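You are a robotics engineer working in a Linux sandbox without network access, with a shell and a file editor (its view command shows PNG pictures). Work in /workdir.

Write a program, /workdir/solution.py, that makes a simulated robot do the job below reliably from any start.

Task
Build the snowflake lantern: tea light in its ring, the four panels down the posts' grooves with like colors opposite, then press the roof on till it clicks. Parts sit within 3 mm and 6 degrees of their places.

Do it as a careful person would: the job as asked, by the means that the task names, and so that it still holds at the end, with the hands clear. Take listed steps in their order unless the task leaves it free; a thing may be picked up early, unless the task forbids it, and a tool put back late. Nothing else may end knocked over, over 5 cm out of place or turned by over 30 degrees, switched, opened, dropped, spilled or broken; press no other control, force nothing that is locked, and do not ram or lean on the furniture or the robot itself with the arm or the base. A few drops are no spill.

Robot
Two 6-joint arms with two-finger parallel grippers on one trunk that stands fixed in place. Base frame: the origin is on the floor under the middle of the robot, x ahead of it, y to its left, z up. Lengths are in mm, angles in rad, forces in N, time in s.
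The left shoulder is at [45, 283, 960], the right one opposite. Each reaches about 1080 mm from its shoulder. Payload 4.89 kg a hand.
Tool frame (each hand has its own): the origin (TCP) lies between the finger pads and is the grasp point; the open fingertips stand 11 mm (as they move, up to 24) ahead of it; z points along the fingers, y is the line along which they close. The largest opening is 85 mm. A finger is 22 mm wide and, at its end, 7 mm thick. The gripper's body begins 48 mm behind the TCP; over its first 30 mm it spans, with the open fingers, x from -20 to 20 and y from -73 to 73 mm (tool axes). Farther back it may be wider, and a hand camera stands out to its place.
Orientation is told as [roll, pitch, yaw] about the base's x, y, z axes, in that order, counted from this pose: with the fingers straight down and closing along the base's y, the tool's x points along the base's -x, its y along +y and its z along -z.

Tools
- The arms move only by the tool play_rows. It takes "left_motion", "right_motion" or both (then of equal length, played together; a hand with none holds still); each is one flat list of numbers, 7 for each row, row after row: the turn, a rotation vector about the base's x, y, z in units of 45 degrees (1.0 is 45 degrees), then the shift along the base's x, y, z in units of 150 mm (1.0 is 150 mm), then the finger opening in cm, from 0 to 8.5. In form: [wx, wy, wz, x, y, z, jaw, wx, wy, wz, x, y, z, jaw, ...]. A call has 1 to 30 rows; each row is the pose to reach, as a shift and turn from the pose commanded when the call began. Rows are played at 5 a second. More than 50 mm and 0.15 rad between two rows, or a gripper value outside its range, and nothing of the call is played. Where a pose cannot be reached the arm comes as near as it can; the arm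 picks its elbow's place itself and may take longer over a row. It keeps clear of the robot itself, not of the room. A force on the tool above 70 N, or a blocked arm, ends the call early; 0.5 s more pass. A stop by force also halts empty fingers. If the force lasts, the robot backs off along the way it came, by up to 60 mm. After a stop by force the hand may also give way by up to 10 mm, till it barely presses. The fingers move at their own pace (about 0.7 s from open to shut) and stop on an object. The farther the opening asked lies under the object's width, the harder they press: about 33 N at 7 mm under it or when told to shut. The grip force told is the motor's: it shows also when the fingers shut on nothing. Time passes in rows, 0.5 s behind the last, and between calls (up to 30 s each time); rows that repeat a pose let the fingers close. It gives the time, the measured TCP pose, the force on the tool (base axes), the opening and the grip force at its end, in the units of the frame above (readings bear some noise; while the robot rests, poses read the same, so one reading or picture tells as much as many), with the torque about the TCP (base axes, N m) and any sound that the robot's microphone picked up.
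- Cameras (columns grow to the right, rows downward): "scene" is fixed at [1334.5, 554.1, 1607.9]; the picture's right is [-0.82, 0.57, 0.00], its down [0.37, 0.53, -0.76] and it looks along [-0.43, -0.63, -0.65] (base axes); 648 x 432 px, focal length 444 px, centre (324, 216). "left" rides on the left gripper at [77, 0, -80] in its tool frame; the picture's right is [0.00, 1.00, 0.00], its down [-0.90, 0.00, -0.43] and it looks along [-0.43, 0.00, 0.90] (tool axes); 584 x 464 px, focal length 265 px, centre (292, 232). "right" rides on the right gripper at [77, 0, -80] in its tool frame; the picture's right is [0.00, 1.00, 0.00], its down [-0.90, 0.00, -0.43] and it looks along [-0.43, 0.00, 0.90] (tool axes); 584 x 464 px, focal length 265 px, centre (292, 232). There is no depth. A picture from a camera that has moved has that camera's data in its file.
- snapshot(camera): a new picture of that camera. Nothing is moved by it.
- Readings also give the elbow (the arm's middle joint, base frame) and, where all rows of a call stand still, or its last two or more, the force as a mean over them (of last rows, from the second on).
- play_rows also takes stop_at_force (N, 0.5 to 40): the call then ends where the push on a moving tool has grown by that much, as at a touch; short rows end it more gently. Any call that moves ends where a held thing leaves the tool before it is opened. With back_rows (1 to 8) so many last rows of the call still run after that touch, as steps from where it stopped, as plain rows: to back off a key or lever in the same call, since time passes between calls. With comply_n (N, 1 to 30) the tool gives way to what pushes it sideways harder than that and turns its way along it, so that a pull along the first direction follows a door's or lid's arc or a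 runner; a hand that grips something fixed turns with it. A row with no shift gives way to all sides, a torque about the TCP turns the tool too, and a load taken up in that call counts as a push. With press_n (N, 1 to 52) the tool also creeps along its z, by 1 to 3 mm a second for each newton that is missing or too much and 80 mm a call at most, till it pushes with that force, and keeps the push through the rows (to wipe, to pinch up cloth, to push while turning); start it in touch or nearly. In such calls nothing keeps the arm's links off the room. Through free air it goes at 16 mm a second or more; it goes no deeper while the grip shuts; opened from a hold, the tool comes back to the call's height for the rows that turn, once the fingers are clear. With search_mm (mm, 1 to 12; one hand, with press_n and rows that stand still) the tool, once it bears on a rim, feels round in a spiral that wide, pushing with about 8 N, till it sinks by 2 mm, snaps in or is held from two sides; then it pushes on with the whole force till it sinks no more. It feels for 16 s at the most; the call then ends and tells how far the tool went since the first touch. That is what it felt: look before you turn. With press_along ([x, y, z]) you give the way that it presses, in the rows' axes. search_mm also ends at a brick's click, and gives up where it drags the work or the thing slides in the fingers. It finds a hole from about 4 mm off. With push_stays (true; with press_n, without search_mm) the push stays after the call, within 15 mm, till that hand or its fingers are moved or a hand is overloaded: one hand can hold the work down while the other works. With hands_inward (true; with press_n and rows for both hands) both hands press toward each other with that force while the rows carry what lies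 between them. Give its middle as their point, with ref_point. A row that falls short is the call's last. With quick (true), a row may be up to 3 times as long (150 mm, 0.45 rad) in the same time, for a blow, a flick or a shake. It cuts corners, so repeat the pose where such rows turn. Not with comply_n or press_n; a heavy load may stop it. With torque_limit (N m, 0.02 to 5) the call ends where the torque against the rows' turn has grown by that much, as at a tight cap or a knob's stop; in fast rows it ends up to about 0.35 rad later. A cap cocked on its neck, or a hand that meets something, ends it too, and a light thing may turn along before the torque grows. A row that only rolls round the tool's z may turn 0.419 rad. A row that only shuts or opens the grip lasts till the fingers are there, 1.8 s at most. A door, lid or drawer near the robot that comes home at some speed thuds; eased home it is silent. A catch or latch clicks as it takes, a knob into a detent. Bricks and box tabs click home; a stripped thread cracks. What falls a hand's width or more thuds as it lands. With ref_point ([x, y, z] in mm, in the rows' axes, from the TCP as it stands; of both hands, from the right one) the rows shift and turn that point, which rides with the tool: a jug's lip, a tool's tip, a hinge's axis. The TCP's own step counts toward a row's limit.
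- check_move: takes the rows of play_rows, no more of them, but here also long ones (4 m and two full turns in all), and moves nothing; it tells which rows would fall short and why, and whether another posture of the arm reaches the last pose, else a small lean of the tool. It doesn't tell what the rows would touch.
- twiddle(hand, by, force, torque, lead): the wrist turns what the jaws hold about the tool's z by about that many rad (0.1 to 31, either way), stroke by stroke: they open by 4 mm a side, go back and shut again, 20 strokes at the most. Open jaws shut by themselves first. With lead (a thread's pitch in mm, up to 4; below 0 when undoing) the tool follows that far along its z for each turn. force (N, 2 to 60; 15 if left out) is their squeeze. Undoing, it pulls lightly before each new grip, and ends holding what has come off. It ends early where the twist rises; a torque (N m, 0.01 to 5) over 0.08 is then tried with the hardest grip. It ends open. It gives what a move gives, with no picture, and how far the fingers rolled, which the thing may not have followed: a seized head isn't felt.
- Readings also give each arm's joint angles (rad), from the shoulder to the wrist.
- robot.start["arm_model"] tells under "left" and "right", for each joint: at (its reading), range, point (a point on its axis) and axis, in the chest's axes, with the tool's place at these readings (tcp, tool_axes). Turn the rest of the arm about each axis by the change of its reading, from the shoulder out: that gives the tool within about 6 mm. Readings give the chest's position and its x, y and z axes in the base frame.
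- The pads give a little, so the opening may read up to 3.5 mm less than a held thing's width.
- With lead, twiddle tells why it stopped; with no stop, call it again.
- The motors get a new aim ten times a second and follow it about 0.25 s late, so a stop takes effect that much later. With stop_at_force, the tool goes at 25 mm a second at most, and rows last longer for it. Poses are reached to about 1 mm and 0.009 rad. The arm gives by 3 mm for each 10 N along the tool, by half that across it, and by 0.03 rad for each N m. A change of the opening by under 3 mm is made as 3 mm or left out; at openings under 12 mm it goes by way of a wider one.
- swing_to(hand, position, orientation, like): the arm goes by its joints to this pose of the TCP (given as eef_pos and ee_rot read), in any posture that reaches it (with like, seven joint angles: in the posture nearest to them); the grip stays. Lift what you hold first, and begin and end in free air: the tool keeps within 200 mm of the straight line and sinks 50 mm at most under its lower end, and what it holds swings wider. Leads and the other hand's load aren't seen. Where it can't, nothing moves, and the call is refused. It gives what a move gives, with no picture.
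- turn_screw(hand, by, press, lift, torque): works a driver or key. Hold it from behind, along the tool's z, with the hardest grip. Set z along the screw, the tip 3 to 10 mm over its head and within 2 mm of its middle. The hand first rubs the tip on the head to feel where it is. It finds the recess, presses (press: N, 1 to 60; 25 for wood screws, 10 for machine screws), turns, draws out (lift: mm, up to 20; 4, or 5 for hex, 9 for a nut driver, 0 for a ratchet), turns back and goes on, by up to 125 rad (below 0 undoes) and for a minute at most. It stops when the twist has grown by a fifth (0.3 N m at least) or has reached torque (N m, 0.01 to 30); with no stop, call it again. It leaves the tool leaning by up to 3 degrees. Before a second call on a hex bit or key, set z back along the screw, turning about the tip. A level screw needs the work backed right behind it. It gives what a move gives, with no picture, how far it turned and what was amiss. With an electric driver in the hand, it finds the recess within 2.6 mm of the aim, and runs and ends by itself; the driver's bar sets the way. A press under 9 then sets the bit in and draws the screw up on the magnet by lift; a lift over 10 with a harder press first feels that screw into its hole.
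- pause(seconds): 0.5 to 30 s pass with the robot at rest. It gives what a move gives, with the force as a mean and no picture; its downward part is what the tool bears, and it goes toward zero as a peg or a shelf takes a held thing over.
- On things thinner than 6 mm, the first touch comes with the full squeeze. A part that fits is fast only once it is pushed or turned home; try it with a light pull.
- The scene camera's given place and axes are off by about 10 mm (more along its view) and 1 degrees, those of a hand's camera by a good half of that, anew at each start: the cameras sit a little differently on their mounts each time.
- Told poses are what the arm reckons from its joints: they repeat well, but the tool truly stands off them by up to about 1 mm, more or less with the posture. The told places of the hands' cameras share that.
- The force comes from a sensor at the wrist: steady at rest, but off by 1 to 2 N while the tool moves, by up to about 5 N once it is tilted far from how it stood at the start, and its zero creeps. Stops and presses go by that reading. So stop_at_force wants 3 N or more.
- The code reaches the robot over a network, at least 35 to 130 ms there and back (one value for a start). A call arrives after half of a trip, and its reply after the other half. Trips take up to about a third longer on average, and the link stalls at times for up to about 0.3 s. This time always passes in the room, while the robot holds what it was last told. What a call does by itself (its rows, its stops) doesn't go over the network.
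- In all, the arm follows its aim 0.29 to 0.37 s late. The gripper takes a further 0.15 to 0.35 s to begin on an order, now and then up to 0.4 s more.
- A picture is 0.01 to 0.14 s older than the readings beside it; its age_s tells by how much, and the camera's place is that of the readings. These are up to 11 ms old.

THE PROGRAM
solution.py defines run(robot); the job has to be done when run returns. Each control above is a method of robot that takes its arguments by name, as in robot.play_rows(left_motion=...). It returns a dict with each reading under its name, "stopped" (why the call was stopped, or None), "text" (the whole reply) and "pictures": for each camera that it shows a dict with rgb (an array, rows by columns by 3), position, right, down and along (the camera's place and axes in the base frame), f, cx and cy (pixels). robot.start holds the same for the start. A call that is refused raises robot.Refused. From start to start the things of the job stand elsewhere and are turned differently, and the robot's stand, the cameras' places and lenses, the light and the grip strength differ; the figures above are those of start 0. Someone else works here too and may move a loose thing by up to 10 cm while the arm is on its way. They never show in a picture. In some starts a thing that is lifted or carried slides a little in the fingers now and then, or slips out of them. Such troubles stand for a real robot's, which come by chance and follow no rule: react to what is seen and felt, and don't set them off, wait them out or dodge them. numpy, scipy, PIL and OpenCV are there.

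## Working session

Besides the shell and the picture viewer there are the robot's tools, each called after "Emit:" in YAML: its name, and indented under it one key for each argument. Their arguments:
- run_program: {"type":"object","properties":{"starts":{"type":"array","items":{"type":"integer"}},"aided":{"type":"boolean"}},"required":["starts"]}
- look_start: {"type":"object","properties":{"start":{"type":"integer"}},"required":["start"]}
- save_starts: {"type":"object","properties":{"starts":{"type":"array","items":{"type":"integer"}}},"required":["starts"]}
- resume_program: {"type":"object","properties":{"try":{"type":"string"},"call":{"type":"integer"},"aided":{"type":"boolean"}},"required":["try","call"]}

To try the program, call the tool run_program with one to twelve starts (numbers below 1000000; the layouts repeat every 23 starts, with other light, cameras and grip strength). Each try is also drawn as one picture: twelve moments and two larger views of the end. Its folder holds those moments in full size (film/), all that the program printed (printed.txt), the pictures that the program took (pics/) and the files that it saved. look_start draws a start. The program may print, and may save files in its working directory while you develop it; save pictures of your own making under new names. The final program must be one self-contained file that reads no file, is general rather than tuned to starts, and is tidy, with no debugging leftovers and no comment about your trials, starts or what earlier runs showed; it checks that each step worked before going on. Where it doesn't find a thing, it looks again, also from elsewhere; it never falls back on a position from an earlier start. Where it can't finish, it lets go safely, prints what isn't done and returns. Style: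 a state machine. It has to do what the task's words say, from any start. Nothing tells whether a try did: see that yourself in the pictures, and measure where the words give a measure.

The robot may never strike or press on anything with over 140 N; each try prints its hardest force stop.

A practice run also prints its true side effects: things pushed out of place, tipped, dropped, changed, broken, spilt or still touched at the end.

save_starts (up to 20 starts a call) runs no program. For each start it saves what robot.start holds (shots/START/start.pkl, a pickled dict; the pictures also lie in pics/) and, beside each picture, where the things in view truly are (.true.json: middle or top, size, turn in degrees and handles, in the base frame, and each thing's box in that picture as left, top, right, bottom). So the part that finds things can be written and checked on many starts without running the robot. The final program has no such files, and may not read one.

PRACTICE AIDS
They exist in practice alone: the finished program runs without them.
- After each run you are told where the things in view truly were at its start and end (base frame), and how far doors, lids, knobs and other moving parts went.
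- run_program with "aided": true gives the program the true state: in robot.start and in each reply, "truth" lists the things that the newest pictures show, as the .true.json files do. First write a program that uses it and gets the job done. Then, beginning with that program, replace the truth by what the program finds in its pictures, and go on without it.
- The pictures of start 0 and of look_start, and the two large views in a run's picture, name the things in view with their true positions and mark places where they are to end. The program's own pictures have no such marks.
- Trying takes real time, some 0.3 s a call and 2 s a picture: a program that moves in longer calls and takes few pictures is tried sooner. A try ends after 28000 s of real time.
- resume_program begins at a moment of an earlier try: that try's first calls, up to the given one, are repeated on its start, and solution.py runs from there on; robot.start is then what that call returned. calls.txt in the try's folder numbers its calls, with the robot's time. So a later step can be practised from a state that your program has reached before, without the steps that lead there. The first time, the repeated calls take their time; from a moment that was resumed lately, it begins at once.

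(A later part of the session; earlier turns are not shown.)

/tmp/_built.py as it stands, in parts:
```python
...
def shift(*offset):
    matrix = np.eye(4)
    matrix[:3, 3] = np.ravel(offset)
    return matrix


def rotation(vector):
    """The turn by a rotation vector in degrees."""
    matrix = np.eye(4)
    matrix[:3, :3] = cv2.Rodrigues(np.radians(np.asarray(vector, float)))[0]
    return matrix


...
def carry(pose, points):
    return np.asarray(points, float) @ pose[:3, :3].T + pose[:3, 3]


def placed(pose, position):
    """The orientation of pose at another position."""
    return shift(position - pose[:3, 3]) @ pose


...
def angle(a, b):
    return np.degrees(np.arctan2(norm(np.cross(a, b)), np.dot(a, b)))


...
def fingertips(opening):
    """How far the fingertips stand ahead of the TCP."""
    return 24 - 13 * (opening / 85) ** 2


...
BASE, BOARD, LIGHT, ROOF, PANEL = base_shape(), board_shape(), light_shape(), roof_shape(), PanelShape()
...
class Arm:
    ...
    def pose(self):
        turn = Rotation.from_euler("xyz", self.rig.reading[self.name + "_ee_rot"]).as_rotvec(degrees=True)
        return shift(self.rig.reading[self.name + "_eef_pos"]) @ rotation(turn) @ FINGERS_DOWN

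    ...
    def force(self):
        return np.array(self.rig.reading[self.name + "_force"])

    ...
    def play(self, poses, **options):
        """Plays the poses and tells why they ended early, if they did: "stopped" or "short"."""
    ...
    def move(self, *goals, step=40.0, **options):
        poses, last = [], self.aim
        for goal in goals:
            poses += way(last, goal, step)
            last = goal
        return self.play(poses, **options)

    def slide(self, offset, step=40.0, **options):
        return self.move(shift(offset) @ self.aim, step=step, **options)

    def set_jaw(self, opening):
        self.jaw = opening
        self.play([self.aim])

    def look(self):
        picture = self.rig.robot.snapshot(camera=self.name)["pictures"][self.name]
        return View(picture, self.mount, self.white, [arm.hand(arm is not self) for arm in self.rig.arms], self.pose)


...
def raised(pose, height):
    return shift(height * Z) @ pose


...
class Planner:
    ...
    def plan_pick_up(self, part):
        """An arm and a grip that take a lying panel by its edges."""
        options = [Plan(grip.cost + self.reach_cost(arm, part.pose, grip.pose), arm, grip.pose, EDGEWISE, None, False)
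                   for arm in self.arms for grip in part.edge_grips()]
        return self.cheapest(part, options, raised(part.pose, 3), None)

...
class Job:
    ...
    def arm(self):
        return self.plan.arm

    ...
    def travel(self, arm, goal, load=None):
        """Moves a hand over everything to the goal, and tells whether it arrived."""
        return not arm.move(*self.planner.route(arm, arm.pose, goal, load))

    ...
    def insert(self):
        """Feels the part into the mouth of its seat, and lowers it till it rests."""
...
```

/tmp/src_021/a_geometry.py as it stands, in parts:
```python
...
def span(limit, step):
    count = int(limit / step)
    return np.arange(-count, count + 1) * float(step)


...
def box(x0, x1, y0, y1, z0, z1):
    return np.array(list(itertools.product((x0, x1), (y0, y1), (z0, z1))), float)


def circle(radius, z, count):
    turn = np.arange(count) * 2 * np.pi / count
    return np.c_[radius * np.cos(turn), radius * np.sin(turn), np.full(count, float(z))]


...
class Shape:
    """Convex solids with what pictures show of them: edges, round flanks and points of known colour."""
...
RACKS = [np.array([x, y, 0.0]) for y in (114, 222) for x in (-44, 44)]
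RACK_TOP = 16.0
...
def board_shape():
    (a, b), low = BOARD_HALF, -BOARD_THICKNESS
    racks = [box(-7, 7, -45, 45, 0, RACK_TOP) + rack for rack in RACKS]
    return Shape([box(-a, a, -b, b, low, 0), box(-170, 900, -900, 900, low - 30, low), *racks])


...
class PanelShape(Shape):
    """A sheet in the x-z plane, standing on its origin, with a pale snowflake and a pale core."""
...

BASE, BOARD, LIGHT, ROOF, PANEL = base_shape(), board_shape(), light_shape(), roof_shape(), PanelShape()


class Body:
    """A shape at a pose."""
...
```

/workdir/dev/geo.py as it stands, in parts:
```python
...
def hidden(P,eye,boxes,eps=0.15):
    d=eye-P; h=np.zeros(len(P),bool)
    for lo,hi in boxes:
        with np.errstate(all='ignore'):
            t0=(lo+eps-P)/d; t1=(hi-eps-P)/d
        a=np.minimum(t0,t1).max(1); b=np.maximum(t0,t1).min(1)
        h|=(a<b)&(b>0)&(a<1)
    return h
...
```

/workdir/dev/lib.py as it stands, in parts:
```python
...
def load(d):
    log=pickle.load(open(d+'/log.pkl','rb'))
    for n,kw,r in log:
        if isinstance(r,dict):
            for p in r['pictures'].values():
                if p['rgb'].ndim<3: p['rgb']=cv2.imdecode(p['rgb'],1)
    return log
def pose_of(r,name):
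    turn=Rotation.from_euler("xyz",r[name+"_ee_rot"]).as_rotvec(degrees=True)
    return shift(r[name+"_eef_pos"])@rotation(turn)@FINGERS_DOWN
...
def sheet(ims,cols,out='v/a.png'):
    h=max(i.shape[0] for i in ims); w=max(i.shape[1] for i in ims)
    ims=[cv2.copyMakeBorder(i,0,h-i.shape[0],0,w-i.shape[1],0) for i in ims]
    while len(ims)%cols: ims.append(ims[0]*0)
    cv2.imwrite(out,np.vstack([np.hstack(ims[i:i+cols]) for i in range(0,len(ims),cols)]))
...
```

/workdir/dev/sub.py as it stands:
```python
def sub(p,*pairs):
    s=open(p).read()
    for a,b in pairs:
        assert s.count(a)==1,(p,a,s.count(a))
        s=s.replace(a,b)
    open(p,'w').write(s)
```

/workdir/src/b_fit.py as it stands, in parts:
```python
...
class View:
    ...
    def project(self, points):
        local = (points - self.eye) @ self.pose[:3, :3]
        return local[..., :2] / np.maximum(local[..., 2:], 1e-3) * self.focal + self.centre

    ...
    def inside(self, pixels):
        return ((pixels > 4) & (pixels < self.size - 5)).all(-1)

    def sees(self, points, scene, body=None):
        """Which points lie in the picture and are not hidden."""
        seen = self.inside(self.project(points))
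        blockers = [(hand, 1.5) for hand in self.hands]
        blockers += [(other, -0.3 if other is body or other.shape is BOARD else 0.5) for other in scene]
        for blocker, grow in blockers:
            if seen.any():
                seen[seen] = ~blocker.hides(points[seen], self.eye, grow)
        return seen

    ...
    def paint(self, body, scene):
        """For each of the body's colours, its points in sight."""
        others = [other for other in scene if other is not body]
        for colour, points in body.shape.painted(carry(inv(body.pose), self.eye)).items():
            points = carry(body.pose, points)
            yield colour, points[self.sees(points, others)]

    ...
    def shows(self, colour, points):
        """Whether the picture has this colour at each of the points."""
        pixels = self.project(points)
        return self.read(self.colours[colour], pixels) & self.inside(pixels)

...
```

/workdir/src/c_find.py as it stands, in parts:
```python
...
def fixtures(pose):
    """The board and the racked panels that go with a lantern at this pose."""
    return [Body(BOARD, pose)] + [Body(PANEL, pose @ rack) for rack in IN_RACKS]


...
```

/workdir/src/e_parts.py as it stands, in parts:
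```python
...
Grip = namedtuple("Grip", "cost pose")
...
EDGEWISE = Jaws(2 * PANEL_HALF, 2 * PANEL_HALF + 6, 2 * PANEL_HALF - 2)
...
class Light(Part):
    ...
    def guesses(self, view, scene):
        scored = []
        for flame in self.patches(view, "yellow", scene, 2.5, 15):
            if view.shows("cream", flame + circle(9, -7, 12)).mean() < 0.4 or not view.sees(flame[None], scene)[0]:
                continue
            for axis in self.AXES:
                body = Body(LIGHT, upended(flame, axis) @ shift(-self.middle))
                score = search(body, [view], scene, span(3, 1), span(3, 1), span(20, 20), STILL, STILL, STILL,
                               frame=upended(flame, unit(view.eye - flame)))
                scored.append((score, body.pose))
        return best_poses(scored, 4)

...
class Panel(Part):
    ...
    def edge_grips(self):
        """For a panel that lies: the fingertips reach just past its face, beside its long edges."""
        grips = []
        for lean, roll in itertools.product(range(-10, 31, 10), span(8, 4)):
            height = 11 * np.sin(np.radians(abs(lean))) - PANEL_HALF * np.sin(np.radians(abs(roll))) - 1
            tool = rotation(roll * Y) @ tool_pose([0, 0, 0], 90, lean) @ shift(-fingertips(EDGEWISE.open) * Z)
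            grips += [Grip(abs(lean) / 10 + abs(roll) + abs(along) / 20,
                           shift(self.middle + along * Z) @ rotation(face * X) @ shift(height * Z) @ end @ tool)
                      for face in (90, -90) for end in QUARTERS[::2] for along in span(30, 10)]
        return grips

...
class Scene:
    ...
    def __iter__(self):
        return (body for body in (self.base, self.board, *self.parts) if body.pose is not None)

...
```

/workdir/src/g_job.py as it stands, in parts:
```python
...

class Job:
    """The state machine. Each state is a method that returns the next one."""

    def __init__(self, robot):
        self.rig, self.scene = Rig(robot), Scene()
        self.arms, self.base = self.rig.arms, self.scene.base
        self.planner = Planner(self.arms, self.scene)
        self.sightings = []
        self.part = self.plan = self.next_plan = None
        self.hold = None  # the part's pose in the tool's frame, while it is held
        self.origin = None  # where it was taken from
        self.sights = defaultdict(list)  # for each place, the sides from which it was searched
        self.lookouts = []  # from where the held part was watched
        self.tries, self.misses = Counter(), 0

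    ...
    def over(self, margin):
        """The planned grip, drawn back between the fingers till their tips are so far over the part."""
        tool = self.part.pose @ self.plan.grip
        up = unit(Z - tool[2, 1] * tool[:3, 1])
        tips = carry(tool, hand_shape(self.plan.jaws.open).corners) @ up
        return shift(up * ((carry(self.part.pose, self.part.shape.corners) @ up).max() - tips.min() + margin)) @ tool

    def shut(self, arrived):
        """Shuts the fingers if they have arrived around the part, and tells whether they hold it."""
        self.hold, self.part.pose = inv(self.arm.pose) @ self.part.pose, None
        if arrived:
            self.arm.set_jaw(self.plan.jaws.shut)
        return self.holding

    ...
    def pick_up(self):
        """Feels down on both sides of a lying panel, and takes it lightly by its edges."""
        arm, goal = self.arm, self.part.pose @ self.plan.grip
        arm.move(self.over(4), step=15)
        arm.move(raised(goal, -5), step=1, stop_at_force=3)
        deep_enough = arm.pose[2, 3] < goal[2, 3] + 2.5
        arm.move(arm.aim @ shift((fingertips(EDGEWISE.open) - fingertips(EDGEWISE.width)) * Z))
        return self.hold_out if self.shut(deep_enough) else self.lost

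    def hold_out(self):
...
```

```bash
cd /workdir; for s in 155 158 156; do sed -n '/^DROP/,$p' runs/022_start$s/trace.txt | grep -v "conf.*False\|CHOOSE" | cut -c1-170 | head -36; echo ======; done; python3 - <<'E'
import sys; sys.path.insert(0,'dev')
from lib import *
for d in ('022_start155','022_start158','022_start156'):
    log=pickle.load(open('runs/'+d+'/log.pkl','rb')); marks=pickle.load(open('runs/'+d+'/marks.pkl','rb'))
    for (k0,n0,m0),(k,n,m) in zip(marks,marks[1:]):
        if n=='pick_up':
            a=m0['plan'][0]; P=m0['parts'][m0['part']]; print(d,'panel',carry(P,PANEL.MIDDLE),'tilt %.1f'%angle(P[:3,1]*np.sign(P[2,1]),Z))
            for i in range(k0,k):
                r=log[i][2]; T=pose_of(r,a); print('   ',i,T[:3,3],'tip z %.1f'%carry(T,fingertips(r[a+'_grip_width'])*Z)[2],'lean %.1f'%angle(T[:3,2],-Z),r[a+'_grip_width'],r[a+'_grip_force'],r[a+'_force'],str(r['stopped'])[:20])
E
```

```text
DROP #55 t=0 red panel [ 724.1 -284.5  809.2]
LOST #55 t=121 red panel
FIND #58 t=128 red panel
      conf red panel True 0.80/41 {}
      conf red panel True 1.00/64 {'pale': 1.0, 'panel': 1.0}
      conf red panel True 1.00/38 {'pale': 1.0, 'panel': 1.0}
      conf red panel True 1.00/88 {'pale': 1.0, 'panel': 1.0}
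   ('red panel', (array([ 777., -263.,  810.]), 91)) 
INSPECT #60 t=132 red panel
      base True 0.95/528
      conf red panel True 1.00/96 1.00/96 {'pale': 1.0, 'panel': 1.0}
   ('red panel', (array([ 776., -262.,  810.]), 91)) 
APPROACH #64 t=142 red panel
      conf red panel True 1.00/96 {'pale': 1.0, 'panel': 1.0}
   plan right c4.0 lean90 z47 rest None ('red panel', (array([ 776., -262.,  810.]), 90))
PICK_UP #66 t=146 red panel
     [call 67] stopped in row 10 (right hand): the force on the tool changed by as much as was asked; the | None
   width 74.9 force [-1.1  0.1  3.9]
LOST #70 t=152 red panel
FIND #73 t=159 red panel
      conf red panel True 0.83/24 {}
      conf red panel True 1.00/48 {'pale': 1.0, 'panel': 1.0}
   ('red panel', (array([ 777., -263.,  808.]), 66)) 
INSPECT #75 t=164 red panel
      base True 0.95/518
      conf red panel True 0.28/32 1.00/31 {'pale': 1.0, 'panel': 0.95}
   ('red panel', (array([ 775., -265.,  798.]), 72)) 
APPROACH #81 t=183 red panel
FIND #81 t=183 red panel
      conf red panel True 0.67/21 {}
      conf red panel True 1.00/33 {'panel': 1.0}
      conf red panel True 1.00/51 {'pale': 1.0, 'panel': 1.0}
   ('red panel', (array([ 777., -263.,  808.]), 91)) 
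INSPECT #87 t=205 red panel
      base True 0.84/496
      conf red panel True 1.00/96 1.00/75 {'pale': 1.0, 'panel': 1.0}
======
DROP #107 t=0 green panel [ 843.7 -175.   809.1]
LOST #107 t=223 green panel
FIND #110 t=231 green panel
      conf green panel True 0.97/31 {'pale': 1.0, 'panel': 1.0}
      conf green panel True 1.00/64 {'pale': 1.0, 'panel': 1.0}
      conf green panel True 1.00/96 {'pale': 1.0, 'panel': 1.0}
   ('green panel', (array([ 811., -179.,  810.]), 91)) 
INSPECT #112 t=236 green panel
      base True 0.96/345
      conf green panel True 1.00/96 1.00/96 {'pale': 1.0, 'panel': 1.0}
   ('green panel', (array([ 811., -179.,  810.]), 90)) 
APPROACH #117 t=250 green panel
      conf green panel True 1.00/96 {'pale': 1.0, 'panel': 1.0}
   plan right c3.7 lean90 z47 rest None ('green panel', (array([ 811., -179.,  810.]), 90))
PICK_UP #119 t=255 green panel
     [call 120] stopped in row 11 (right hand): the force on the tool changed by as much as was asked; the | None
   width 74.3 force [-0.2  0.3  4.3]
LOST #123 t=262 green panel
FIND #126 t=269 green panel
      conf green panel True 1.00/96 {'pale': 1.0, 'panel': 1.0}
   ('green panel', (array([ 812., -179.,  810.]), 90)) 
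INSPECT #128 t=273 green panel
      base True 0.88/455
      conf green panel True 1.00/96 1.00/96 {'pale': 1.0, 'panel': 1.0}
   ('green panel', (array([ 811., -179.,  810.]), 90)) 
APPROACH #132 t=282 green panel
      conf green panel True 1.00/96 {'pale': 1.0, 'panel': 1.0}
   plan right c4.0 lean90 z47 rest None ('green panel', (array([ 811., -178.,  810.]), 90))
PICK_UP #134 t=288 green panel
     [call 135] stopped in row 10 (right hand): the force on the tool changed by as much as was asked; the | None
   width 74.8 force [-1.3  0.   3. ]
LOST #138 t=294 green panel
FIND #141 t=300 green panel
      conf green panel True 1.00/96 {'pale': 1.0, 'panel': 1.0}
   ('green panel', (array([ 811., -179.,  810.]), 90)) 
INSPECT #143 t=304 green panel
======
DROP #78 t=0 green panel [1007.4 -111.2  799.9]
LOST #78 t=167 green panel
FIND #81 t=175 green panel
      conf green panel True 0.91/66 {'pale': 1.0, 'panel': 0.97}
   ('green panel', (array([1057., -161.,  804.]), 91)) 
INSPECT #83 t=180 green panel
      conf green panel True 0.95/96 0.92/96 {'pale': 1.0, 'panel': 1.0}
   ('green panel', (array([1047., -158.,  811.]), 90)) 
APPROACH #88 t=192 green panel
      conf green panel True 0.94/96 {'pale': 1.0, 'panel': 1.0}
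   plan right c5.5 lean60 z63 rest None ('green panel', (array([1048., -158.,  811.]), 90))
PICK_UP #90 t=196 green panel
     [call 91] stopped in row 9 (right hand): the force on the tool changed by as much as was asked; the  | None
   width 75.6 force [0.9 1.2 2.5]
HOLD_OUT #94 t=202 green panel
   width 75.6 force [ 1.9  3.3 -0.5]
TAKE_OVER #97 t=208 green panel
      conf green panel True 0.96/89 0.98/41 {'pale': 1.0, 'panel': 1.0}
   width 2.1 force [ 2.6  0.  -2.4]
TRANSPORT #108 t=228 green panel
WATCH #111 t=233 green panel
   eye [  -0.8 -279.2  182.1] w 2.1
ALIGN #112 t=238 green panel
      base True 0.80/622
      conf green panel True 1.00/24 1.00/82 {'pale': 1.0, 'panel': 1.0}
   measure True hold-plan [-0.1  0.3  3.6 -0.1  0.6 -0.1] base [837.9 -99.8  -0.1]
   steer True #119 off 0.40 [-0.4  0.2 98.8 -0.1 -0.  -0.1]
      base True 0.80/582
      conf green panel True 1.00/24 1.00/82 {'pale': 1.0, 'panel': 1.0}
   measure True hold-plan [-0.6 -0.2  3.  -0.   0.8 -0. ] base [ 837.8 -100.3   -0.1]
   steer True #123 off 0.14 [ 0.1 -0.1 99.  -0.   0.2  0. ]
      base True 0.82/572
      conf green panel True 1.00/24 0.99/82 {'pale': 1.0, 'panel': 1.0}
   measure True hold-plan [-0.3 -0.1  3.3 -0.   0.7  0. ] base [ 838.  -100.3   -0.1]
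INSERT #125 t=247 green panel
   lower 88.0 False h=88.6 [ 0.3 -0.2  0.4]
======
022_start155 panel [ 776.02 -262.41  810.24] tilt 0.5
    66 [ 776.7 -262.3  828. ] tip z 816.2 lean 0.6 82.5 0.1 [-0.3, 0.1, 0.4] None
    67 [ 776.2 -262.6  821.2] tip z 809.4 lean 0.2 82.5 0.4 [-0.2, -0.5, 0.9] stopped in row 10 (r
    68 [ 776.  -262.6  823. ] tip z 811.2 lean 0.2 82.5 0.0 [-0.3, -0.1, 0.3] None
    69 [ 775.9 -262.2  824.8] tip z 810.9 lean 0.7 74.9 1.4 [-1.1, 0.1, 3.9] None
022_start155 panel [ 776.13 -262.54  810.21] tilt 0.6
    93 [ 776.2 -262.8  827.9] tip z 816.1 lean 0.6 82.5 0.1 [0.3, 0.7, 0.2] None
    94 [ 776.1 -262.8  821.4] tip z 809.6 lean 0.6 82.5 0.1 [0.6, 0.4, 0.6] stopped in row 10 (r
    95 [ 776.2 -262.8  822.9] tip z 811.1 lean 0.6 82.5 0.1 [0.5, 0.1, 0.0] None
    96 [ 776.5 -263.   824.6] tip z 810.7 lean 0.8 74.9 2.0 [1.5, -0.6, 3.3] None
022_start155 panel [ 776.66 -263.16  810.25] tilt 0.6
    108 [ 776.5 -263.1  827.5] tip z 815.6 lean 0.7 82.1 0.1 [0.1, 0.1, 0.1] None
    109 [ 776.4 -263.2  821.5] tip z 809.6 lean 0.7 82.1 0.1 [0.2, 0.3, 0.2] stopped in row 10 (r
    110 [ 776.7 -263.3  823. ] tip z 811.1 lean 0.7 82.1 0.0 [0.1, 0.1, -0.3] None
    111 [ 776.7 -263.3  825.2] tip z 811.2 lean 0.8 74.5 1.6 [0.3, -0.6, 3.6] None
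022_start155 panel [ 777.   -263.53  810.22] tilt 0.6
    123 [ 777.3 -263.6  828. ] tip z 816.2 lean 0.7 82.5 0.0 [0.5, 0.2, -0.2] None
    124 [ 777.3 -263.5  821.4] tip z 809.6 lean 0.5 82.5 0.4 [-0.1, 0.2, 0.9] stopped in row 10 (r
    125 [ 777.2 -263.3  823. ] tip z 811.2 lean 0.7 82.5 0.1 [0.2, -0.2, -0.2] None
    126 [ 777.2 -263.4  824.6] tip z 810.7 lean 0.8 74.9 1.4 [-0.6, 1.3, 2.8] None
022_start155 panel [ 777.14 -263.65  810.17] tilt 0.5
    138 [ 777.  -262.7  828.3] tip z 816.6 lean 0.4 82.8 0.1 [0.2, 0.1, 0.0] None
    139 [ 776.8 -263.1  821.1] tip z 809.4 lean 0.4 82.8 0.0 [0.2, -0.1, 0.2] stopped in row 10 (r
    140 [ 776.7 -263.1  822.4] tip z 810.7 lean 0.4 82.8 0.0 [0.0, -0.2, -0.2] None
    141 [ 777.  -263.   825.2] tip z 811.2 lean 0.5 74.5 1.1 [-0.6, -0.2, 3.8] None
022_start158 panel [ 811.03 -178.66  810.43] tilt 0.3
    119 [ 811.2 -178.6  827.5] tip z 815.6 lean 0.4 82.0 0.0 [-0.1, 0.1, 1.1] None
    120 [ 811.3 -178.4  820.8] tip z 808.9 lean 0.4 82.0 0.4 [-0.3, 0.1, 1.7] stopped in row 11 (r
    121 [ 811.3 -178.5  822.3] tip z 810.4 lean 0.4 82.0 0.0 [-0.2, 0.0, 0.8] None
    122 [ 811.2 -178.1  824.7] tip z 810.6 lean 0.1 74.3 1.2 [-0.2, 0.3, 4.3] None
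022_start158 panel [ 811.24 -178.35  810.18] tilt 0.3
    134 [ 811.1 -178.5  827.3] tip z 815.5 lean 0.4 82.5 0.0 [0.4, 0.0, 0.4] None
    135 [ 811.3 -178.7  820.8] tip z 809.0 lean 0.3 82.5 0.1 [0.1, 0.3, 1.2] stopped in row 10 (r
    136 [ 811.1 -178.6  822.5] tip z 810.7 lean 0.4 82.5 0.1 [-0.3, 0.4, 0.2] None
    137 [ 811.4 -178.6  824.2] tip z 810.3 lean 0.4 74.8 1.2 [-1.3, 0.0, 3.0] None
022_start158 panel [ 811.03 -178.39  810.46] tilt 0.3
    149 [ 811.  -178.8  827.9] tip z 816.1 lean 0.5 82.5 0.0 [0.7, 0.4, 0.7] None
    150 [ 810.7 -178.5  820.8] tip z 809.0 lean 0.5 82.5 0.3 [0.2, 0.0, 2.3] stopped in row 11 (r
    151 [ 810.8 -178.7  822.4] tip z 810.6 lean 0.5 82.5 0.1 [-0.3, -0.2, 0.4] None
    152 [ 810.7 -178.1  823.8] tip z 809.9 lean 0.5 74.8 1.9 [-0.2, 0.5, 2.8] None
022_start158 panel [ 811.48 -177.31  810.34] tilt 0.2
    164 [ 811.2 -177.4  827.9] tip z 816.0 lean 0.5 82.0 0.1 [0.3, 0.4, 0.8] None
    165 [ 811.2 -177.6  820.8] tip z 808.9 lean 0.3 82.0 0.0 [0.5, 0.5, 1.6] stopped in row 11 (r
    166 [ 811.2 -177.7  822.5] tip z 810.6 lean 0.4 82.0 0.1 [-0.1, 0.4, 0.6] None
    167 [ 811.4 -177.7  824.4] tip z 810.3 lean 0.5 74.3 0.9 [-0.4, 0.4, 4.2] None
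022_start158 panel [ 811.55 -177.2   810.06] tilt 0.3
    179 [ 811.  -177.   827.3] tip z 815.5 lean 0.4 82.5 0.0 [0.2, 0.5, 0.3] None
    180 [ 811.3 -176.8  820.6] tip z 808.8 lean 0.4 82.5 0.0 [0.2, 0.1, 1.0] stopped in row 10 (r
    181 [ 811.1 -177.   822.5] tip z 810.7 lean 0.5 82.5 0.1 [0.0, 0.0, -0.1] None
    182 [ 811.8 -177.   825.6] tip z 811.1 lean 0.2 72.8 2.6 [-0.4, 0.2, 7.2] None
022_start158 panel [ 811.81 -177.27  810.27] tilt 0.3
    194 [ 811.4 -177.7  827.7] tip z 815.9 lean 0.3 82.5 0.0 [0.9, 0.4, 0.5] None
    195 [ 811.7 -177.7  821. ] tip z 809.2 lean 0.3 82.5 0.6 [0.3, 0.7, 1.0] stopped in row 10 (r
    196 [ 811.6 -177.7  822.3] tip z 810.5 lean 0.3 82.5 0.2 [0.4, 1.0, 0.8] None
    197 [ 811.9 -177.4  825.5] tip z 811.0 lean 0.4 72.8 2.9 [-1.3, 0.6, 6.0] None
022_start156 panel [1047.77 -158.11  811.06] tilt 10.3
    90 [1033.3 -166.3  831.5] tip z 821.5 lean 31.4 82.5 0.0 [0.7, 2.0, 0.5] None
    91 [1033.4 -165.1  826.7] tip z 816.7 lean 31.3 82.5 0.6 [0.7, 1.9, 2.1] stopped in row 9 (ri
    92 [1033.1 -166.2  827.5] tip z 817.5 lean 31.4 82.5 0.0 [0.4, 1.8, -0.1] None
    93 [1033.2 -166.5  828.5] tip z 816.8 lean 31.3 75.6 3.3 [0.9, 1.2, 2.5] None
```

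```bash
cd /workdir; cat > /tmp/x.py <<'E'
def _first(job):
    S=job.scene; part=job.part; arm=job.arms[1]; P=part.pose
    def show(t): print('  %-14s z %.1f open %.1f grip %.1f'%(t,arm.pose[2,3],arm.opening,job.rig.reading['right_grip_force']),arm.force,str(job.rig.reading['stopped'])[:12])
    plan=job.planner.plan_pick_up(part); goal=P@plan.grip; print(plan.arm.name,goal[:3,3],P[:3,:3].T)
    # arc of the fingertips: touch the board beside the panel at several openings
    spot=shift(0,0,0)@goal; free=placed(goal,carry(S.board.pose,[0,200,0])*0+goal[:3,3])
    for o in (85,82,79):
        arm.jaw=o; arm.move(raised(goal,8)); arm.play([arm.aim]*4); arm.move(raised(goal,-6),step=0.7,stop_at_force=3); show('touch %d'%o)
    for name in ('plain74','shut','press2','press4'):
        arm.jaw=82; arm.move(raised(goal,8)); arm.play([arm.aim]*4); arm.move(raised(goal,-6),step=1,stop_at_force=3); print(name); show('touch')
        if name=='plain74': arm.jaw=74; arm.play([arm.aim]*6)
        if name=='shut': arm.slide(1.8*Z); arm.jaw=68; arm.play([arm.aim]*6)
        if name=='press2': arm.jaw=72; arm.play([arm.aim]*8,press_n=2)
        if name=='press4': arm.jaw=70; arm.play([arm.aim]*8,press_n=5)
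        show('shut'); arm.look(); arm.slide(12*Z,step=3); show('lifted'); arm.look()
        arm.slide(-12*Z,step=2,stop_at_force=3); arm.set_jaw(82)
E
python3 dev/resume.py 022_start158 116 /tmp/x.py
```

```text
state after 116 inspect
```

Emit:
resume_program:
  try: "022_start158"
  call: 118

```text
start 158: the program ran to its end; ended at 328 s after 46 calls; force stops 1, the hardest at 72 N; side effects: none; picture: runs/023_start158/film.png
truly, at the start (base frame, mm): battery tea light middle [770.0, -158.0, 826.0], turned 104.0 degrees; red lantern panel middle [794.0, 172.0, 856.0], turned -90.0 degrees; green lantern panel middle [882.0, 172.0, 856.0], turned -90.0 degrees; red lantern panel middle [882.0, 64.0, 856.0], turned -90.0 degrees; green lantern panel middle [794.0, 64.0, 856.0], turned -90.0 degrees; lantern roof middle [823.0, -316.0, 837.0], turned -147.0 degrees
truly, at the end (base frame, mm): battery tea light middle [839.0, -51.0, 838.0], turned 178.0 degrees; red lantern panel middle [879.0, -50.0, 868.0], turned -90.0 degrees; green lantern panel middle [811.0, -179.0, 810.0], turned -102.0 degrees; red lantern panel middle [884.0, 64.0, 856.0], turned -90.0 degrees; green lantern panel middle [796.0, 64.0, 856.0], turned -90.0 degrees; lantern roof middle [823.0, -316.0, 837.0], turned -147.0 degrees; lantern base middle [838.0, -50.0, 862.0], turned -90.0 degrees; lantern project board middle [838.0, -50.0, 812.0], turned -90.0 degrees; teal sparkle pen middle [977.0, -415.0, 806.0], turned 92.0 degrees; small acrylic block middle [1062.0, -58.0, 809.0], turned -75.0 degrees; medium silver snowflake middle [1077.0, -48.0, 804.0], turned -88.0 degrees; silver sparkle pen middle [1014.0, -418.0, 806.0], turned 95.0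 degrees; fine-tip glue bottle middle [1114.0, -78.0, 816.0], turned -5.0 degrees; gold sparkle pen middle [1051.0, -422.0, 806.0], turned 98.0 degrees; white card panel middle [1118.0, -55.0, 804.0], turned -129.0 degrees; glue nozzle middle [1117.0, -38.0, 816.0], turned -5.0 degrees
right [ 811.1 -179.2  820.8] [[ 0.2  1.   0. ]
 [ 0.   0.  -1. ]
 [-1.   0.2 -0. ]]
  touch 85       z 820.8 open 85.3 grip 0.0 [-0.6 -0.3  1.2] stopped in r
  touch 82       z 822.0 open 82.5 grip 0.6 [-0.3  0.8  1.1] stopped in r
  touch 79       z 823.1 open 79.2 grip 0.7 [0.5 0.3 1. ] stopped in r
plain74
  touch          z 821.4 open 82.5 grip 0.4 [0.6 1.  1.3] stopped in r
  shut           z 824.3 open 75.2 grip 1.6 [-0.9  1.7  5.5] None
  lifted         z 833.0 open 74.3 grip 0.0 [ 0.1 -0.1 -0.6] None
shut
  touch          z 821.0 open 82.5 grip 0.5 [-0.1  0.5  1.4] stopped in r
  shut           z 827.3 open 67.6 grip 4.3 [ 0.1 -1.8  8.8] None
  lifted         z 832.0 open 68.7 grip 0.1 [-0.1  0.7 -0.6] stopped in r
press2
  touch          z 821.2 open 82.5 grip 0.1 [0.2 0.3 1.4] stopped in r
  shut           z 826.7 open 70.8 grip 0.1 [0.  0.3 0.7] stopped in r
  lifted         z 838.2 open 70.8 grip 0.1 [-0.1  0.8  0.1] None
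press4
  touch          z 821.0 open 82.7 grip 0.0 [-0.2  0.4  1.3] stopped in r
  shut           z 827.2 open 69.2 grip 0.9 [-0.2 -0.5  1.6] stopped in r
  lifted         z 838.4 open 68.7 grip 0.0 [-0.3  0.9  0.7] None
t=328 calls=47 {}
```

```bash
cd /workdir; python3 - <<'E'
import sys; sys.path.insert(0,'dev')
from lib import *
log=load('runs/023_start158'); ims=[]
for i,(n,kw,r) in enumerate(log):
    if n=='play_rows' and r['stopped'] and 'as much as was asked' not in r['stopped']: print(i,{k:v for k,v in kw.items() if 'motion' not in k},r['stopped'],r['right_force'])
    if n=='snapshot': ims.append(r['pictures']['right']['rgb'][150:400,120:470,::-1].copy())
sheet(ims,4)
E
```

```text
1 {} stopped in row 6 (right hand): the force on the tool passed its limit at 72 N (the readings are from after the stop); the commanded pose is now the measured one [-2.2, -0.8, 6.0]
25 {} stopped in row 5 (right hand): the held thing left the tool; the commanded pose is now the measured one [-0.1, 0.7, -0.6]
32 {'press_n': 2} stopped in row 5 (right hand): the held thing left the tool; the commanded pose is now the measured one [0.0, 0.3, 0.7]
41 {'press_n': 5} stopped in row 7 (right hand): the held thing left the tool; the commanded pose is now the measured one [-0.2, -0.5, 1.6]
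```

View /workdir/v/a.png

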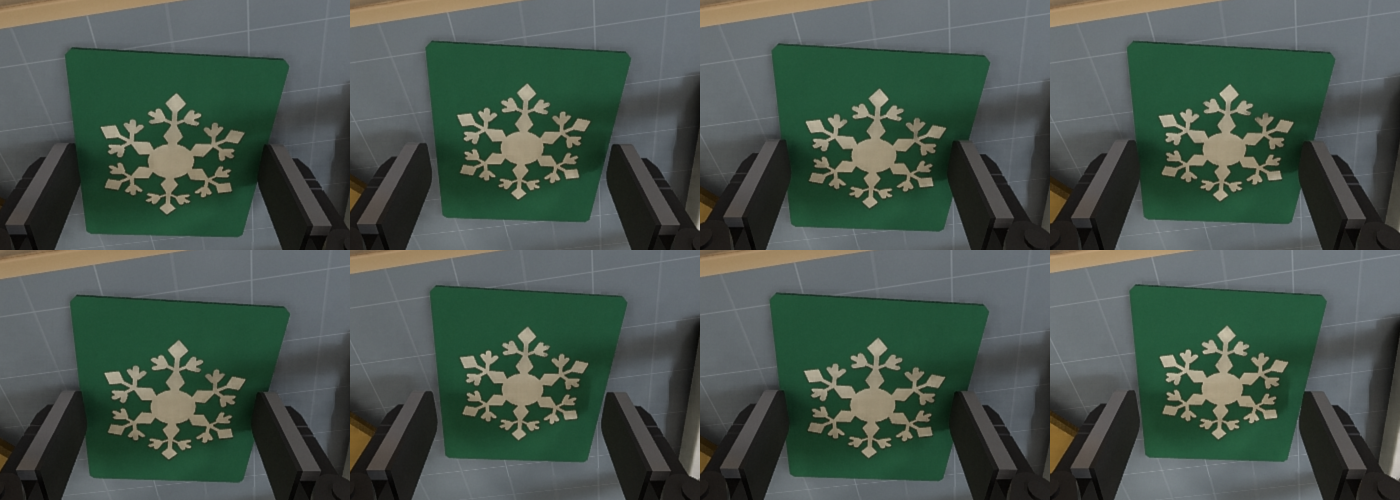

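```bash
cd /workdir; cat > /tmp/x.py <<'E'
def _first(job):
    S=job.scene; part=job.part; arm=job.arms[1]; P=part.pose
    def tq(): return arm.pose[:3,:3].T@np.array(job.rig.reading['right_wrist_torque'])*100
    def show(t): print('  %-10s z %.1f open %.1f grip %.1f roll %.2f'%(t,arm.pose[2,3],arm.opening,job.rig.reading['right_grip_force'],np.degrees(arm.pose[2,1])),arm.force,tq(),str(job.rig.reading['stopped'])[30:60])
    plan=job.planner.plan_pick_up(part); goal0=P@plan.grip
    arm.jaw=82; job.travel(arm,raised(goal0,30))
    for roll,lean,push in ((0,0,3),(1,0,3),(-1,0,3),(0.5,0,3),(-0.5,0,3),(0,20,3),(0,0,6)):
        goal=goal0@shift(12*Z)@rotation(lean*Y)@rotation(roll*X)@shift(-12*Z)
        arm.jaw=82; arm.move(raised(goal,12)); arm.play([arm.aim]*4); print(roll,lean,push); show('free')
        arm.move(raised(goal,-6),step=1,stop_at_force=3); arm.slide(-push*Z); arm.play([arm.aim]*3); show('pressed')
        arm.jaw=73; arm.play([arm.aim]*6)
        show('shut'); arm.slide(16*Z,step=3); show('lifted')
        arm.slide(-16*Z,step=2,stop_at_force=3); arm.set_jaw(82)
E
python3 dev/resume.py 022_start158 116 /tmp/x.py
```

```text
state after 116 inspect
```

Emit:
resume_program:
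  try: "022_start158"
  call: 116

```text
start 158: the program ran to its end; ended at 364 s after 64 calls; force stops 0; side effects: none; picture: runs/024_start158/film.png
truly, at the start (base frame, mm): battery tea light middle [770.0, -158.0, 826.0], turned 104.0 degrees; red lantern panel middle [794.0, 172.0, 856.0], turned -90.0 degrees; green lantern panel middle [882.0, 172.0, 856.0], turned -90.0 degrees; red lantern panel middle [882.0, 64.0, 856.0], turned -90.0 degrees; green lantern panel middle [794.0, 64.0, 856.0], turned -90.0 degrees; lantern roof middle [823.0, -316.0, 837.0], turned -147.0 degrees
truly, at the end (base frame, mm): battery tea light middle [839.0, -51.0, 838.0], turned 178.0 degrees; red lantern panel middle [879.0, -50.0, 868.0], turned -90.0 degrees; green lantern panel middle [810.0, -180.0, 810.0], turned -99.0 degrees; red lantern panel middle [884.0, 64.0, 856.0], turned -90.0 degrees; green lantern panel middle [796.0, 64.0, 856.0], turned -90.0 degrees; lantern roof middle [823.0, -316.0, 837.0], turned -147.0 degrees; lantern base middle [838.0, -50.0, 862.0], turned -90.0 degrees; lantern project board middle [838.0, -50.0, 812.0], turned -90.0 degrees; teal sparkle pen middle [977.0, -415.0, 806.0], turned 92.0 degrees; small acrylic block middle [1062.0, -58.0, 809.0], turned -75.0 degrees; medium silver snowflake middle [1077.0, -48.0, 804.0], turned -88.0 degrees; silver sparkle pen middle [1014.0, -418.0, 806.0], turned 95.0 degrees; fine-tip glue bottle middle [1114.0, -78.0, 816.0], turned -5.0 degrees; gold sparkle pen middle [1051.0, -422.0, 806.0], turned 98.0 degrees; white card panel middle [1118.0, -55.0, 804.0], turned -129.0 degrees; glue nozzle middle [1117.0, -38.0, 816.0], turned -5.0 degrees
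rip 3.1 roll 0.23 [-0.9  0.6  6.3] [23.  10.4  2.9] 
  shut       z 823.6 open 74.8 grip 6.6 roll 0.40 [-2.7 -0.5 11.6] [26.3 11.8  5.9] 
  lifted     z 831.2 open 72.8 grip 0.1 roll 0.69 [-0.3  0.6 -0.4] [ 5.3 -5.   4.9]  the held thing left the tool;
1 0 3
  free       z 833.0 open 82.0 grip 0.1 roll -0.29 [ 0.   0.3 -0.3] [3.3 1.5 3. ] 
  pressed    z 820.6 open 82.5 grip 1.6 roll -0.11 [-0.5  0.   5.3] [-12.2  12.1  -2.9] 
  shut       z 823.5 open 74.8 grip 6.3 roll -0.17 [-1.2  2.1  9.9] [-22.7   9.8   5.1] 
  lifted     z 830.9 open 73.2 grip 0.0 roll -0.57 [-0.1 -0.1  0. ] [-1.3 -1.8  4. ]  the held thing left the tool;
-1 0 3
  free       z 832.8 open 82.0 grip 0.1 roll 1.37 [ 0.1  0.7 -0.4] [ 9.1 -0.5  2.9] 
  pressed    z 821.4 open 82.7 grip 2.1 roll 1.09 [-0.9  0.4  4.8] [25.8  2.8  3.9] 
  shut       z 823.7 open 75.6 grip 6.1 roll 0.80 [-3.6 -4.5 10.3] [53.6 11.3  7.9] 
  lifted     z 835.0 open 71.5 grip 0.0 roll 1.49 [ 0.   0.3 -0.4] [3.5 2.4 3. ] 
0.5 0 3
  free       z 832.7 open 82.7 grip 0.0 roll 0.40 [-0.2  0.4  0.1] [ 4.5 -3.8  1. ] 
  pressed    z 820.3 open 83.2 grip 1.8 roll -0.11 [-1.1  0.5  5.8] [4.9 5.3 2. ] 
  shut       z 823.3 open 74.8 grip 8.2 roll 0.00 [-3.8 -3.  12.1] [ 4.2 13.5 -5. ] 
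  lifted     z 832.5 open 72.4 grip 0.0 roll 0.00 [ 0.   0.7 -0.2] [ 9.7 -2.6  3. ]  the held thing left the tool;
-0.5 0 3
  free       z 832.8 open 82.5 grip 0.0 roll 1.09 [-0.3  0.7 -0.3] [ 7.4 -4.2 -0.1] 
  pressed    z 820.9 open 82.7 grip 2.0 roll 0.80 [-0.5  0.4  4.8] [24.8  3.   1.9] 
  shut       z 824.0 open 74.3 grip 5.0 roll 0.69 [-2.1 -2.3  9.7] [ 8.9 16.7  6.2] 
  lifted     z 830.4 open 72.8 grip 0.1 roll 0.80 [ 0.4  0.6 -0.5] [7.9 4.7 6. ]  the held thing left the tool;
0 20 3
  free       z 832.0 open 82.0 grip 0.0 roll 0.65 [1.1 0.9 0. ] [15.7 10.7  0.5] 
  pressed    z 823.6 open 82.5 grip 1.8 roll 0.16 [-1.5  1.1  6.5] [33.   2.1 17.1] 
  shut       z 826.0 open 76.0 grip 10.2 roll 0.11 [ 0.7 -1.7 11.4] [35.9  1.1  8.3] 
  lifted     z 837.4 open 76.0 grip 10.1 roll 0.54 [ 0.3  1.2 -0.2] [18.1 -0.7  0. ] 
0 0 6
  free       z 833.0 open 82.5 grip 0.0 roll 0.52 [-0.4  0.6 -0.1] [ 3.7 -8.7  1.9] 
  pressed    z 820.1 open 83.6 grip 4.7 roll 0.23 [-2.5 -0.4 10.9] [27.6  7.7  1.9] 
  shut       z 824.9 open 73.2 grip 4.1 roll -0.17 [-0.9  0.3  6.2] [ 3.  -0.5  1. ]  the held thing left the tool;
  lifted     z 832.4 open 72.0 grip 0.0 roll 0.00 [ 0.2  0.5 -0.2] [7.6 2.8 2. ]  the held thing left the tool;
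t=364 calls=65 {}
```

```bash
cd /workdir; cat > /tmp/x.py <<'E'
def _first(job):
    S=job.scene; part=job.part; arm=job.arms[1]; P=part.pose
    def show(): return '| z %.1f open %.1f grip %.1f fz %.1f'%(arm.pose[2,3],arm.opening,job.rig.reading['right_grip_force'],arm.force[2])
    plan=job.planner.plan_pick_up(part); goal0=P@plan.grip
    arm.jaw=82; job.travel(arm,raised(goal0,30)); out=[]
    for lean,roll,push in [(l,r,p) for l in (20,10,30) for r,p in ((0,-1.8),(0,0),(0,2),(1.5,0),(-1,0),(-1,3))]:
        goal=goal0@shift(12*Z)@rotation(lean*Y)@rotation(roll*X)@shift(-12*Z)
        arm.jaw=82; arm.move(raised(goal,14)); arm.move(raised(goal,-6),step=1,stop_at_force=3); arm.slide(-push*Z); t='%d %.1f %.1f'%(lean,roll,push)
        arm.set_jaw(73.5); t+=show(); arm.slide(16*Z,step=3); t+=show(); out.append(t)
        arm.slide(-16*Z,step=2,stop_at_force=3); arm.set_jaw(82)
    print('\n'.join(out))
E
python3 dev/resume.py 022_start158 116 /tmp/x.py
```

```text
state after 116 inspect
```

Emit:
resume_program:
  try: "022_start158"
  call: 116

```text
start 158: the program ran to its end; ended at 485 s after 127 calls; force stops 0; side effects: none; picture: runs/025_start158/film.png
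truly, at the start (base frame, mm): battery tea light middle [770.0, -158.0, 826.0], turned 104.0 degrees; red lantern panel middle [794.0, 172.0, 856.0], turned -90.0 degrees; green lantern panel middle [882.0, 172.0, 856.0], turned -90.0 degrees; red lantern panel middle [882.0, 64.0, 856.0], turned -90.0 degrees; green lantern panel middle [794.0, 64.0, 856.0], turned -90.0 degrees; lantern roof middle [823.0, -316.0, 837.0], turned -147.0 degrees
truly, at the end (base frame, mm): battery tea light middle [839.0, -51.0, 838.0], turned 178.0 degrees; red lantern panel middle [879.0, -50.0, 868.0], turned -90.0 degrees; green lantern panel middle [795.0, -172.0, 810.0], turned -103.0 degrees; red lantern panel middle [884.0, 64.0, 856.0], turned -90.0 degrees; green lantern panel middle [796.0, 64.0, 856.0], turned -90.0 degrees; lantern roof middle [823.0, -316.0, 837.0], turned -147.0 degrees; lantern base middle [838.0, -50.0, 862.0], turned -90.0 degrees; lantern project board middle [838.0, -50.0, 812.0], turned -90.0 degrees; small acrylic block middle [1062.0, -58.0, 809.0], turned -75.0 degrees; medium silver snowflake middle [1077.0, -48.0, 804.0], turned -88.0 degrees; silver sparkle pen middle [1014.0, -418.0, 806.0], turned 95.0 degrees; fine-tip glue bottle middle [1114.0, -78.0, 816.0], turned -5.0 degrees; gold sparkle pen middle [1051.0, -422.0, 806.0], turned 98.0 degrees; white card panel middle [1118.0, -55.0, 804.0], turned -129.0 degrees; glue nozzle middle [1117.0, -38.0, 816.0], turned -5.0 degrees; grid paper pad middle [1124.0, -61.0, 802.0], turned -90.0 degrees
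20 0.0 -1.8| z 826.3 open 76.0 grip 8.5 fz 3.9| z 841.5 open 76.0 grip 7.5 fz 0.0
20 0.0 0.0| z 826.3 open 76.0 grip 8.7 fz 5.7| z 840.0 open 76.0 grip 7.9 fz 0.3
20 0.0 2.0| z 825.9 open 76.0 grip 9.9 fz 9.4| z 837.7 open 76.0 grip 9.4 fz 0.3
20 1.5 0.0| z 826.5 open 75.6 grip 5.9 fz 4.0| z 840.5 open 75.6 grip 5.2 fz 0.6
20 -1.0 0.0| z 827.3 open 74.3 grip 8.4 fz 4.3| z 832.5 open 74.1 grip 0.1 fz 0.2
20 -1.0 3.0| z 826.5 open 75.6 grip 8.5 fz 11.2| z 837.9 open 75.6 grip 6.8 fz 0.2
10 0.0 -1.8| z 824.9 open 80.4 grip 2.5 fz 0.5| z 841.0 open 75.6 grip 5.5 fz -0.4
10 0.0 0.0| z 824.9 open 76.0 grip 9.5 fz 4.3| z 838.7 open 76.0 grip 8.4 fz -0.4
10 0.0 2.0| z 824.4 open 76.0 grip 9.5 fz 8.4| z 836.1 open 76.0 grip 8.2 fz -0.5
10 1.5 0.0| z 825.4 open 75.6 grip 7.8 fz 4.7| z 839.1 open 75.6 grip 8.2 fz 0.1
10 -1.0 0.0| z 825.7 open 74.8 grip 1.8 fz 2.7| z 840.8 open 74.8 grip 1.2 fz -0.6
10 -1.0 3.0| z 825.1 open 76.0 grip 5.7 fz 9.0| z 826.8 open 75.2 grip 2.1 fz 0.1
30 0.0 -1.8| z 828.3 open 74.1 grip 1.2 fz 2.9| z 843.0 open 73.6 grip 0.1 fz 0.5
30 0.0 0.0| z 827.1 open 76.0 grip 8.9 fz 5.8| z 840.5 open 76.0 grip 8.6 fz 0.1
30 0.0 2.0| z 826.7 open 76.0 grip 8.8 fz 10.0| z 838.7 open 76.0 grip 9.0 fz 0.2
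30 1.5 0.0| z 827.0 open 76.0 grip 5.6 fz 4.1| z 840.8 open 76.0 grip 5.8 fz 0.4
30 -1.0 0.0| z 827.4 open 75.6 grip 5.4 fz 5.2| z 841.3 open 75.2 grip 4.2 fz 0.1
30 -1.0 3.0| z 826.9 open 76.0 grip 5.3 fz 11.3| z 838.3 open 72.8 grip 0.1 fz 0.1
t=485 calls=128 {}
```

```bash
cd /workdir; python3 dev/t_lost.py '02[02]_*' | tail -1; cat > /tmp/e.py <<'E'
import sys; sys.path.insert(0,'dev')
from sub import sub
sub('src/a_geometry.py',
("""    racks = [box(-7, 7, -45, 45, 0, RACK_TOP) + rack for rack in RACKS]
    return Shape([box(-a, a, -b, b, low, 0), box(-170, 900, -900, 900, low - 30, low), *racks])
""","""    return Shape([box(-a, a, -b, b, low, 0), box(-170, 900, -900, 900, low - 30, low)])
"""),
("""PanelShape()

""","""PanelShape()
RACK_BARS = Shape([box(-7, 7, -45, 45, 0, RACK_TOP) + rack for rack in RACKS])

"""))
sub('src/b_fit.py',
('''    def sees(self, points, scene, body=None):
        """Which points lie in the picture and are not hidden."""
        seen = self.inside(self.project(points))
        blockers = [(hand, 1.5) for hand in self.hands]
        blockers += [(other, -0.3 if other is body or other.shape is BOARD else 0.5) for other in scene]
''','''    def sees(self, points, scene, body):
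        """Which of the body's points lie in the picture and are not hidden. A panel cannot sink into the board."""
        seen = self.inside(self.project(points))
        blockers = [(hand, 1.5) for hand in self.hands]
        blockers += [(other, -0.3 if other is body or other.shape in (BOARD, RACK_BARS) else 0.5)
                     for other in scene if (body.shape, other.shape) != (PANEL, BOARD)]
'''),
("self.sees(points, others)]","self.sees(points, others, body)]"))
sub('src/c_find.py',("[Body(BOARD, pose)] +","[Body(BOARD, pose), Body(RACK_BARS, pose)] +"))
sub('src/e_parts.py',
("""        return (body for body in (self.base, self.board, *self.parts) if body.pose is not None)""",
"""        bodies = self.base, self.board, Body(RACK_BARS, self.board.pose), *self.parts
        return (body for body in bodies if body.pose is not None)"""),
("""            if view.shows("cream", flame + circle(9, -7, 12)).mean() < 0.4 or not view.sees(flame[None], scene)[0]:
                continue
""","""            if view.shows("cream", flame + circle(9, -7, 12)).mean() < 0.4 or not view.sees(flame[None], scene, self):
                continue
"""),
('''        """For a panel that lies: the fingertips reach just past its face, beside its long edges."""
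        grips = []
        for lean, roll in itertools.product(range(-10, 31, 10), span(8, 4)):''',
'''        """For a panel that lies: the corners of the leaning fingertips reach just past its long edges."""
        grips = []
        for lean, roll in itertools.product((-10, 10, 20, 30, 40), span(8, 4)):'''),
("Grip(abs(lean) / 10 + abs(roll)","Grip(abs(lean - 20) / 20 + abs(roll)"))
sub('src/g_job.py',
("""        arm, goal = self.arm, self.part.pose @ self.plan.grip
        arm.move(self.over(4), step=15)
        arm.move(raised(goal, -5), step=1, stop_at_force=3)
        deep_enough = arm.pose[2, 3] < goal[2, 3] + 2.5
        arm.move(arm.aim @ shift((fingertips(EDGEWISE.open) - fingertips(EDGEWISE.width)) * Z))
        return self.hold_out if self.shut(deep_enough) else self.lost
""","""        self.pick_ups += 1
        goal = self.part.pose @ self.plan.grip @ rotation(ROLLS[self.pick_ups % len(ROLLS)] * X)
        self.arm.move(self.over(4), step=15)
        self.arm.move(raised(goal, -3), step=1, stop_at_force=3)
        return self.hold_out if self.shut(self.arm.pose[2, 3] < goal[2, 3] + 2.5) else self.lost
"""),
("""

class Job:""","""ROLLS = [-0.8, 0, 0.8]  # both fingertips have to reach the ground beside a flat panel


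class Job:"""),
("self.tries, self.misses = Counter(), 0","self.tries, self.misses, self.pick_ups = Counter(), 0, 0"))
E
python3 /tmp/e.py; grep -n "sees(" src/*.py dev/*.py | cut -c1-160; python3 dev/t_lost.py '02[02]_*' | tail -32;  python3 dev/t_lost.py '019_*' | tail -1
```

```text
[96, 95]
src/b_fit.py:40:    def sees(self, points, scene, body):
src/b_fit.py:60:        seen = self.sees(points, [body] + [other for other in scene if other is not body], body)
src/b_fit.py:71:            yield colour, points[self.sees(points, others, body)]
src/e_parts.py:151:            if view.shows("cream", flame + circle(9, -7, 12)).mean() < 0.4 or not view.sees(flame[None], scene, self):
dev/t_cast.py:11:            fl=carry(S.base.pose,np.vstack([circle(10,FLOOR,4),circle(30,FLOOR,8)])); fl=fl[v.sees(fl,S,S.base)]; acc['white']+=[*f(fl)]
dev/t_dims.py:23:                ok=v.sees(pts,[body]+sc,body)&(norm(np.cross(unit(pts-v.eye),al),axis=1)>0.12)
dev/t_rack.py:18:    pts=pts[v.sees(pts,sc)]
020_start137 red panel [-105.  222.   -1.] tilt 77  109:100%+ 111:100%+ 113:100%+
020_start138 red panel [-95. 213.   5.] tilt 72  61:100%+ 63:100%+ 65:100%+
020_start138 green panel [ 95. 218.  12.] tilt 81  137:100%+ 139:100%+ 141:100%+
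020_start138 green panel [-42. 113.  47.] tilt 1  156:88%+ 158:88%+ 160:88%+
020_start139 tea light [-118. -136.   19.] tilt 15  33:100%WRONG18 35:100%+ 37:100%+
020_start139 red panel [-44. 222.  47.] tilt 3  77:88%+ 79:88%+ 81:88%+
020_start139 green panel [ 46. 219.  54.] tilt 13  121:92%+ 123:92%+ 125:92%+
020_start140 red panel [ 44. 112.  54.] tilt 14  134:92%+ 136:92%+ 138:92%+
020_start141 tea light [ -52. -241.   24.] tilt 1  57:100%+ 59:100%+ 61:100%+
020_start141 red panel [-43. 222.  47.] tilt 3  105:88%+ 107:88%+ 110:88%+
020_start141 green panel [-44. 114.  47.] tilt 3  177:88%+ 179:88%+ 182:88%+
020_start141 red panel [ 44. 117.  54.] tilt 14  221:92%+ 223:92%+ 226:83%
020_start141 roof [  56. -212.   20.] tilt 0  266:100%+ 268:100%+ 270:100%+
020_start142 green panel [-103.  112.   -2.] tilt 77  114:100%+ 116:100%+ 118:100%+
020_start142 green panel [ 48. 220.  47.] tilt 0  174:76%+ 176:73%+ 178:88%+
022_start155 red panel [  37. -112.    0.] tilt 91  59:100%+ 61:100%+ 63:100%+
022_start155 red panel [  36. -115.  -11.] tilt 72  74:100%WRONG9 77:85% 80:100%WRONG11
022_start155 red panel [  38. -113.   -0.] tilt 90  101:100%+ 103:100%+ 105:100%+
022_start155 red panel [  38. -113.    0.] tilt 89  116:100%+ 118:100%+ 120:100%+
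022_start155 red panel [  38. -113.    0.] tilt 90  131:100%+ 133:100%+ 135:100%+
022_start155 red panel [  38. -113.    0.] tilt 91  146:100%+ 148:100%+ 150:100%+
022_start156 green panel [209. -58.   2.] tilt 90  82:100%+ 85:100%+ 87:100%+
022_start157 green panel [222.  18.   7.] tilt 89  91:100%+ 93:100%+ 95:100%+
022_start158 tea light [ -0. -95.  23.] tilt 0  40:100%+ 42:100%+ 44:100%+
022_start158 green panel [ -27. -129.    1.] tilt 90  111:100%+ 114:100%+ 116:100%+
022_start158 green panel [ -27. -128.    1.] tilt 90  127:100%+ 129:100%+ 131:100%+
022_start158 green panel [ -27. -128.    1.] tilt 90  142:100%+ 144:100%+ 146:100%+
022_start158 green panel [ -26. -127.    1.] tilt 90  157:100%+ 159:100%+ 161:100%+
022_start158 green panel [ -26. -127.    1.] tilt 90  172:100%+ 174:100%+ 176:100%+
022_start158 green panel [ -26. -127.    1.] tilt 90  187:100%+ 189:100%+ 191:100%+
022_start158 green panel [ -26. -127.    1.] tilt 90  202:100%+ 204:100%+ 206:100%+
[99, 97]
[75, 71]
```

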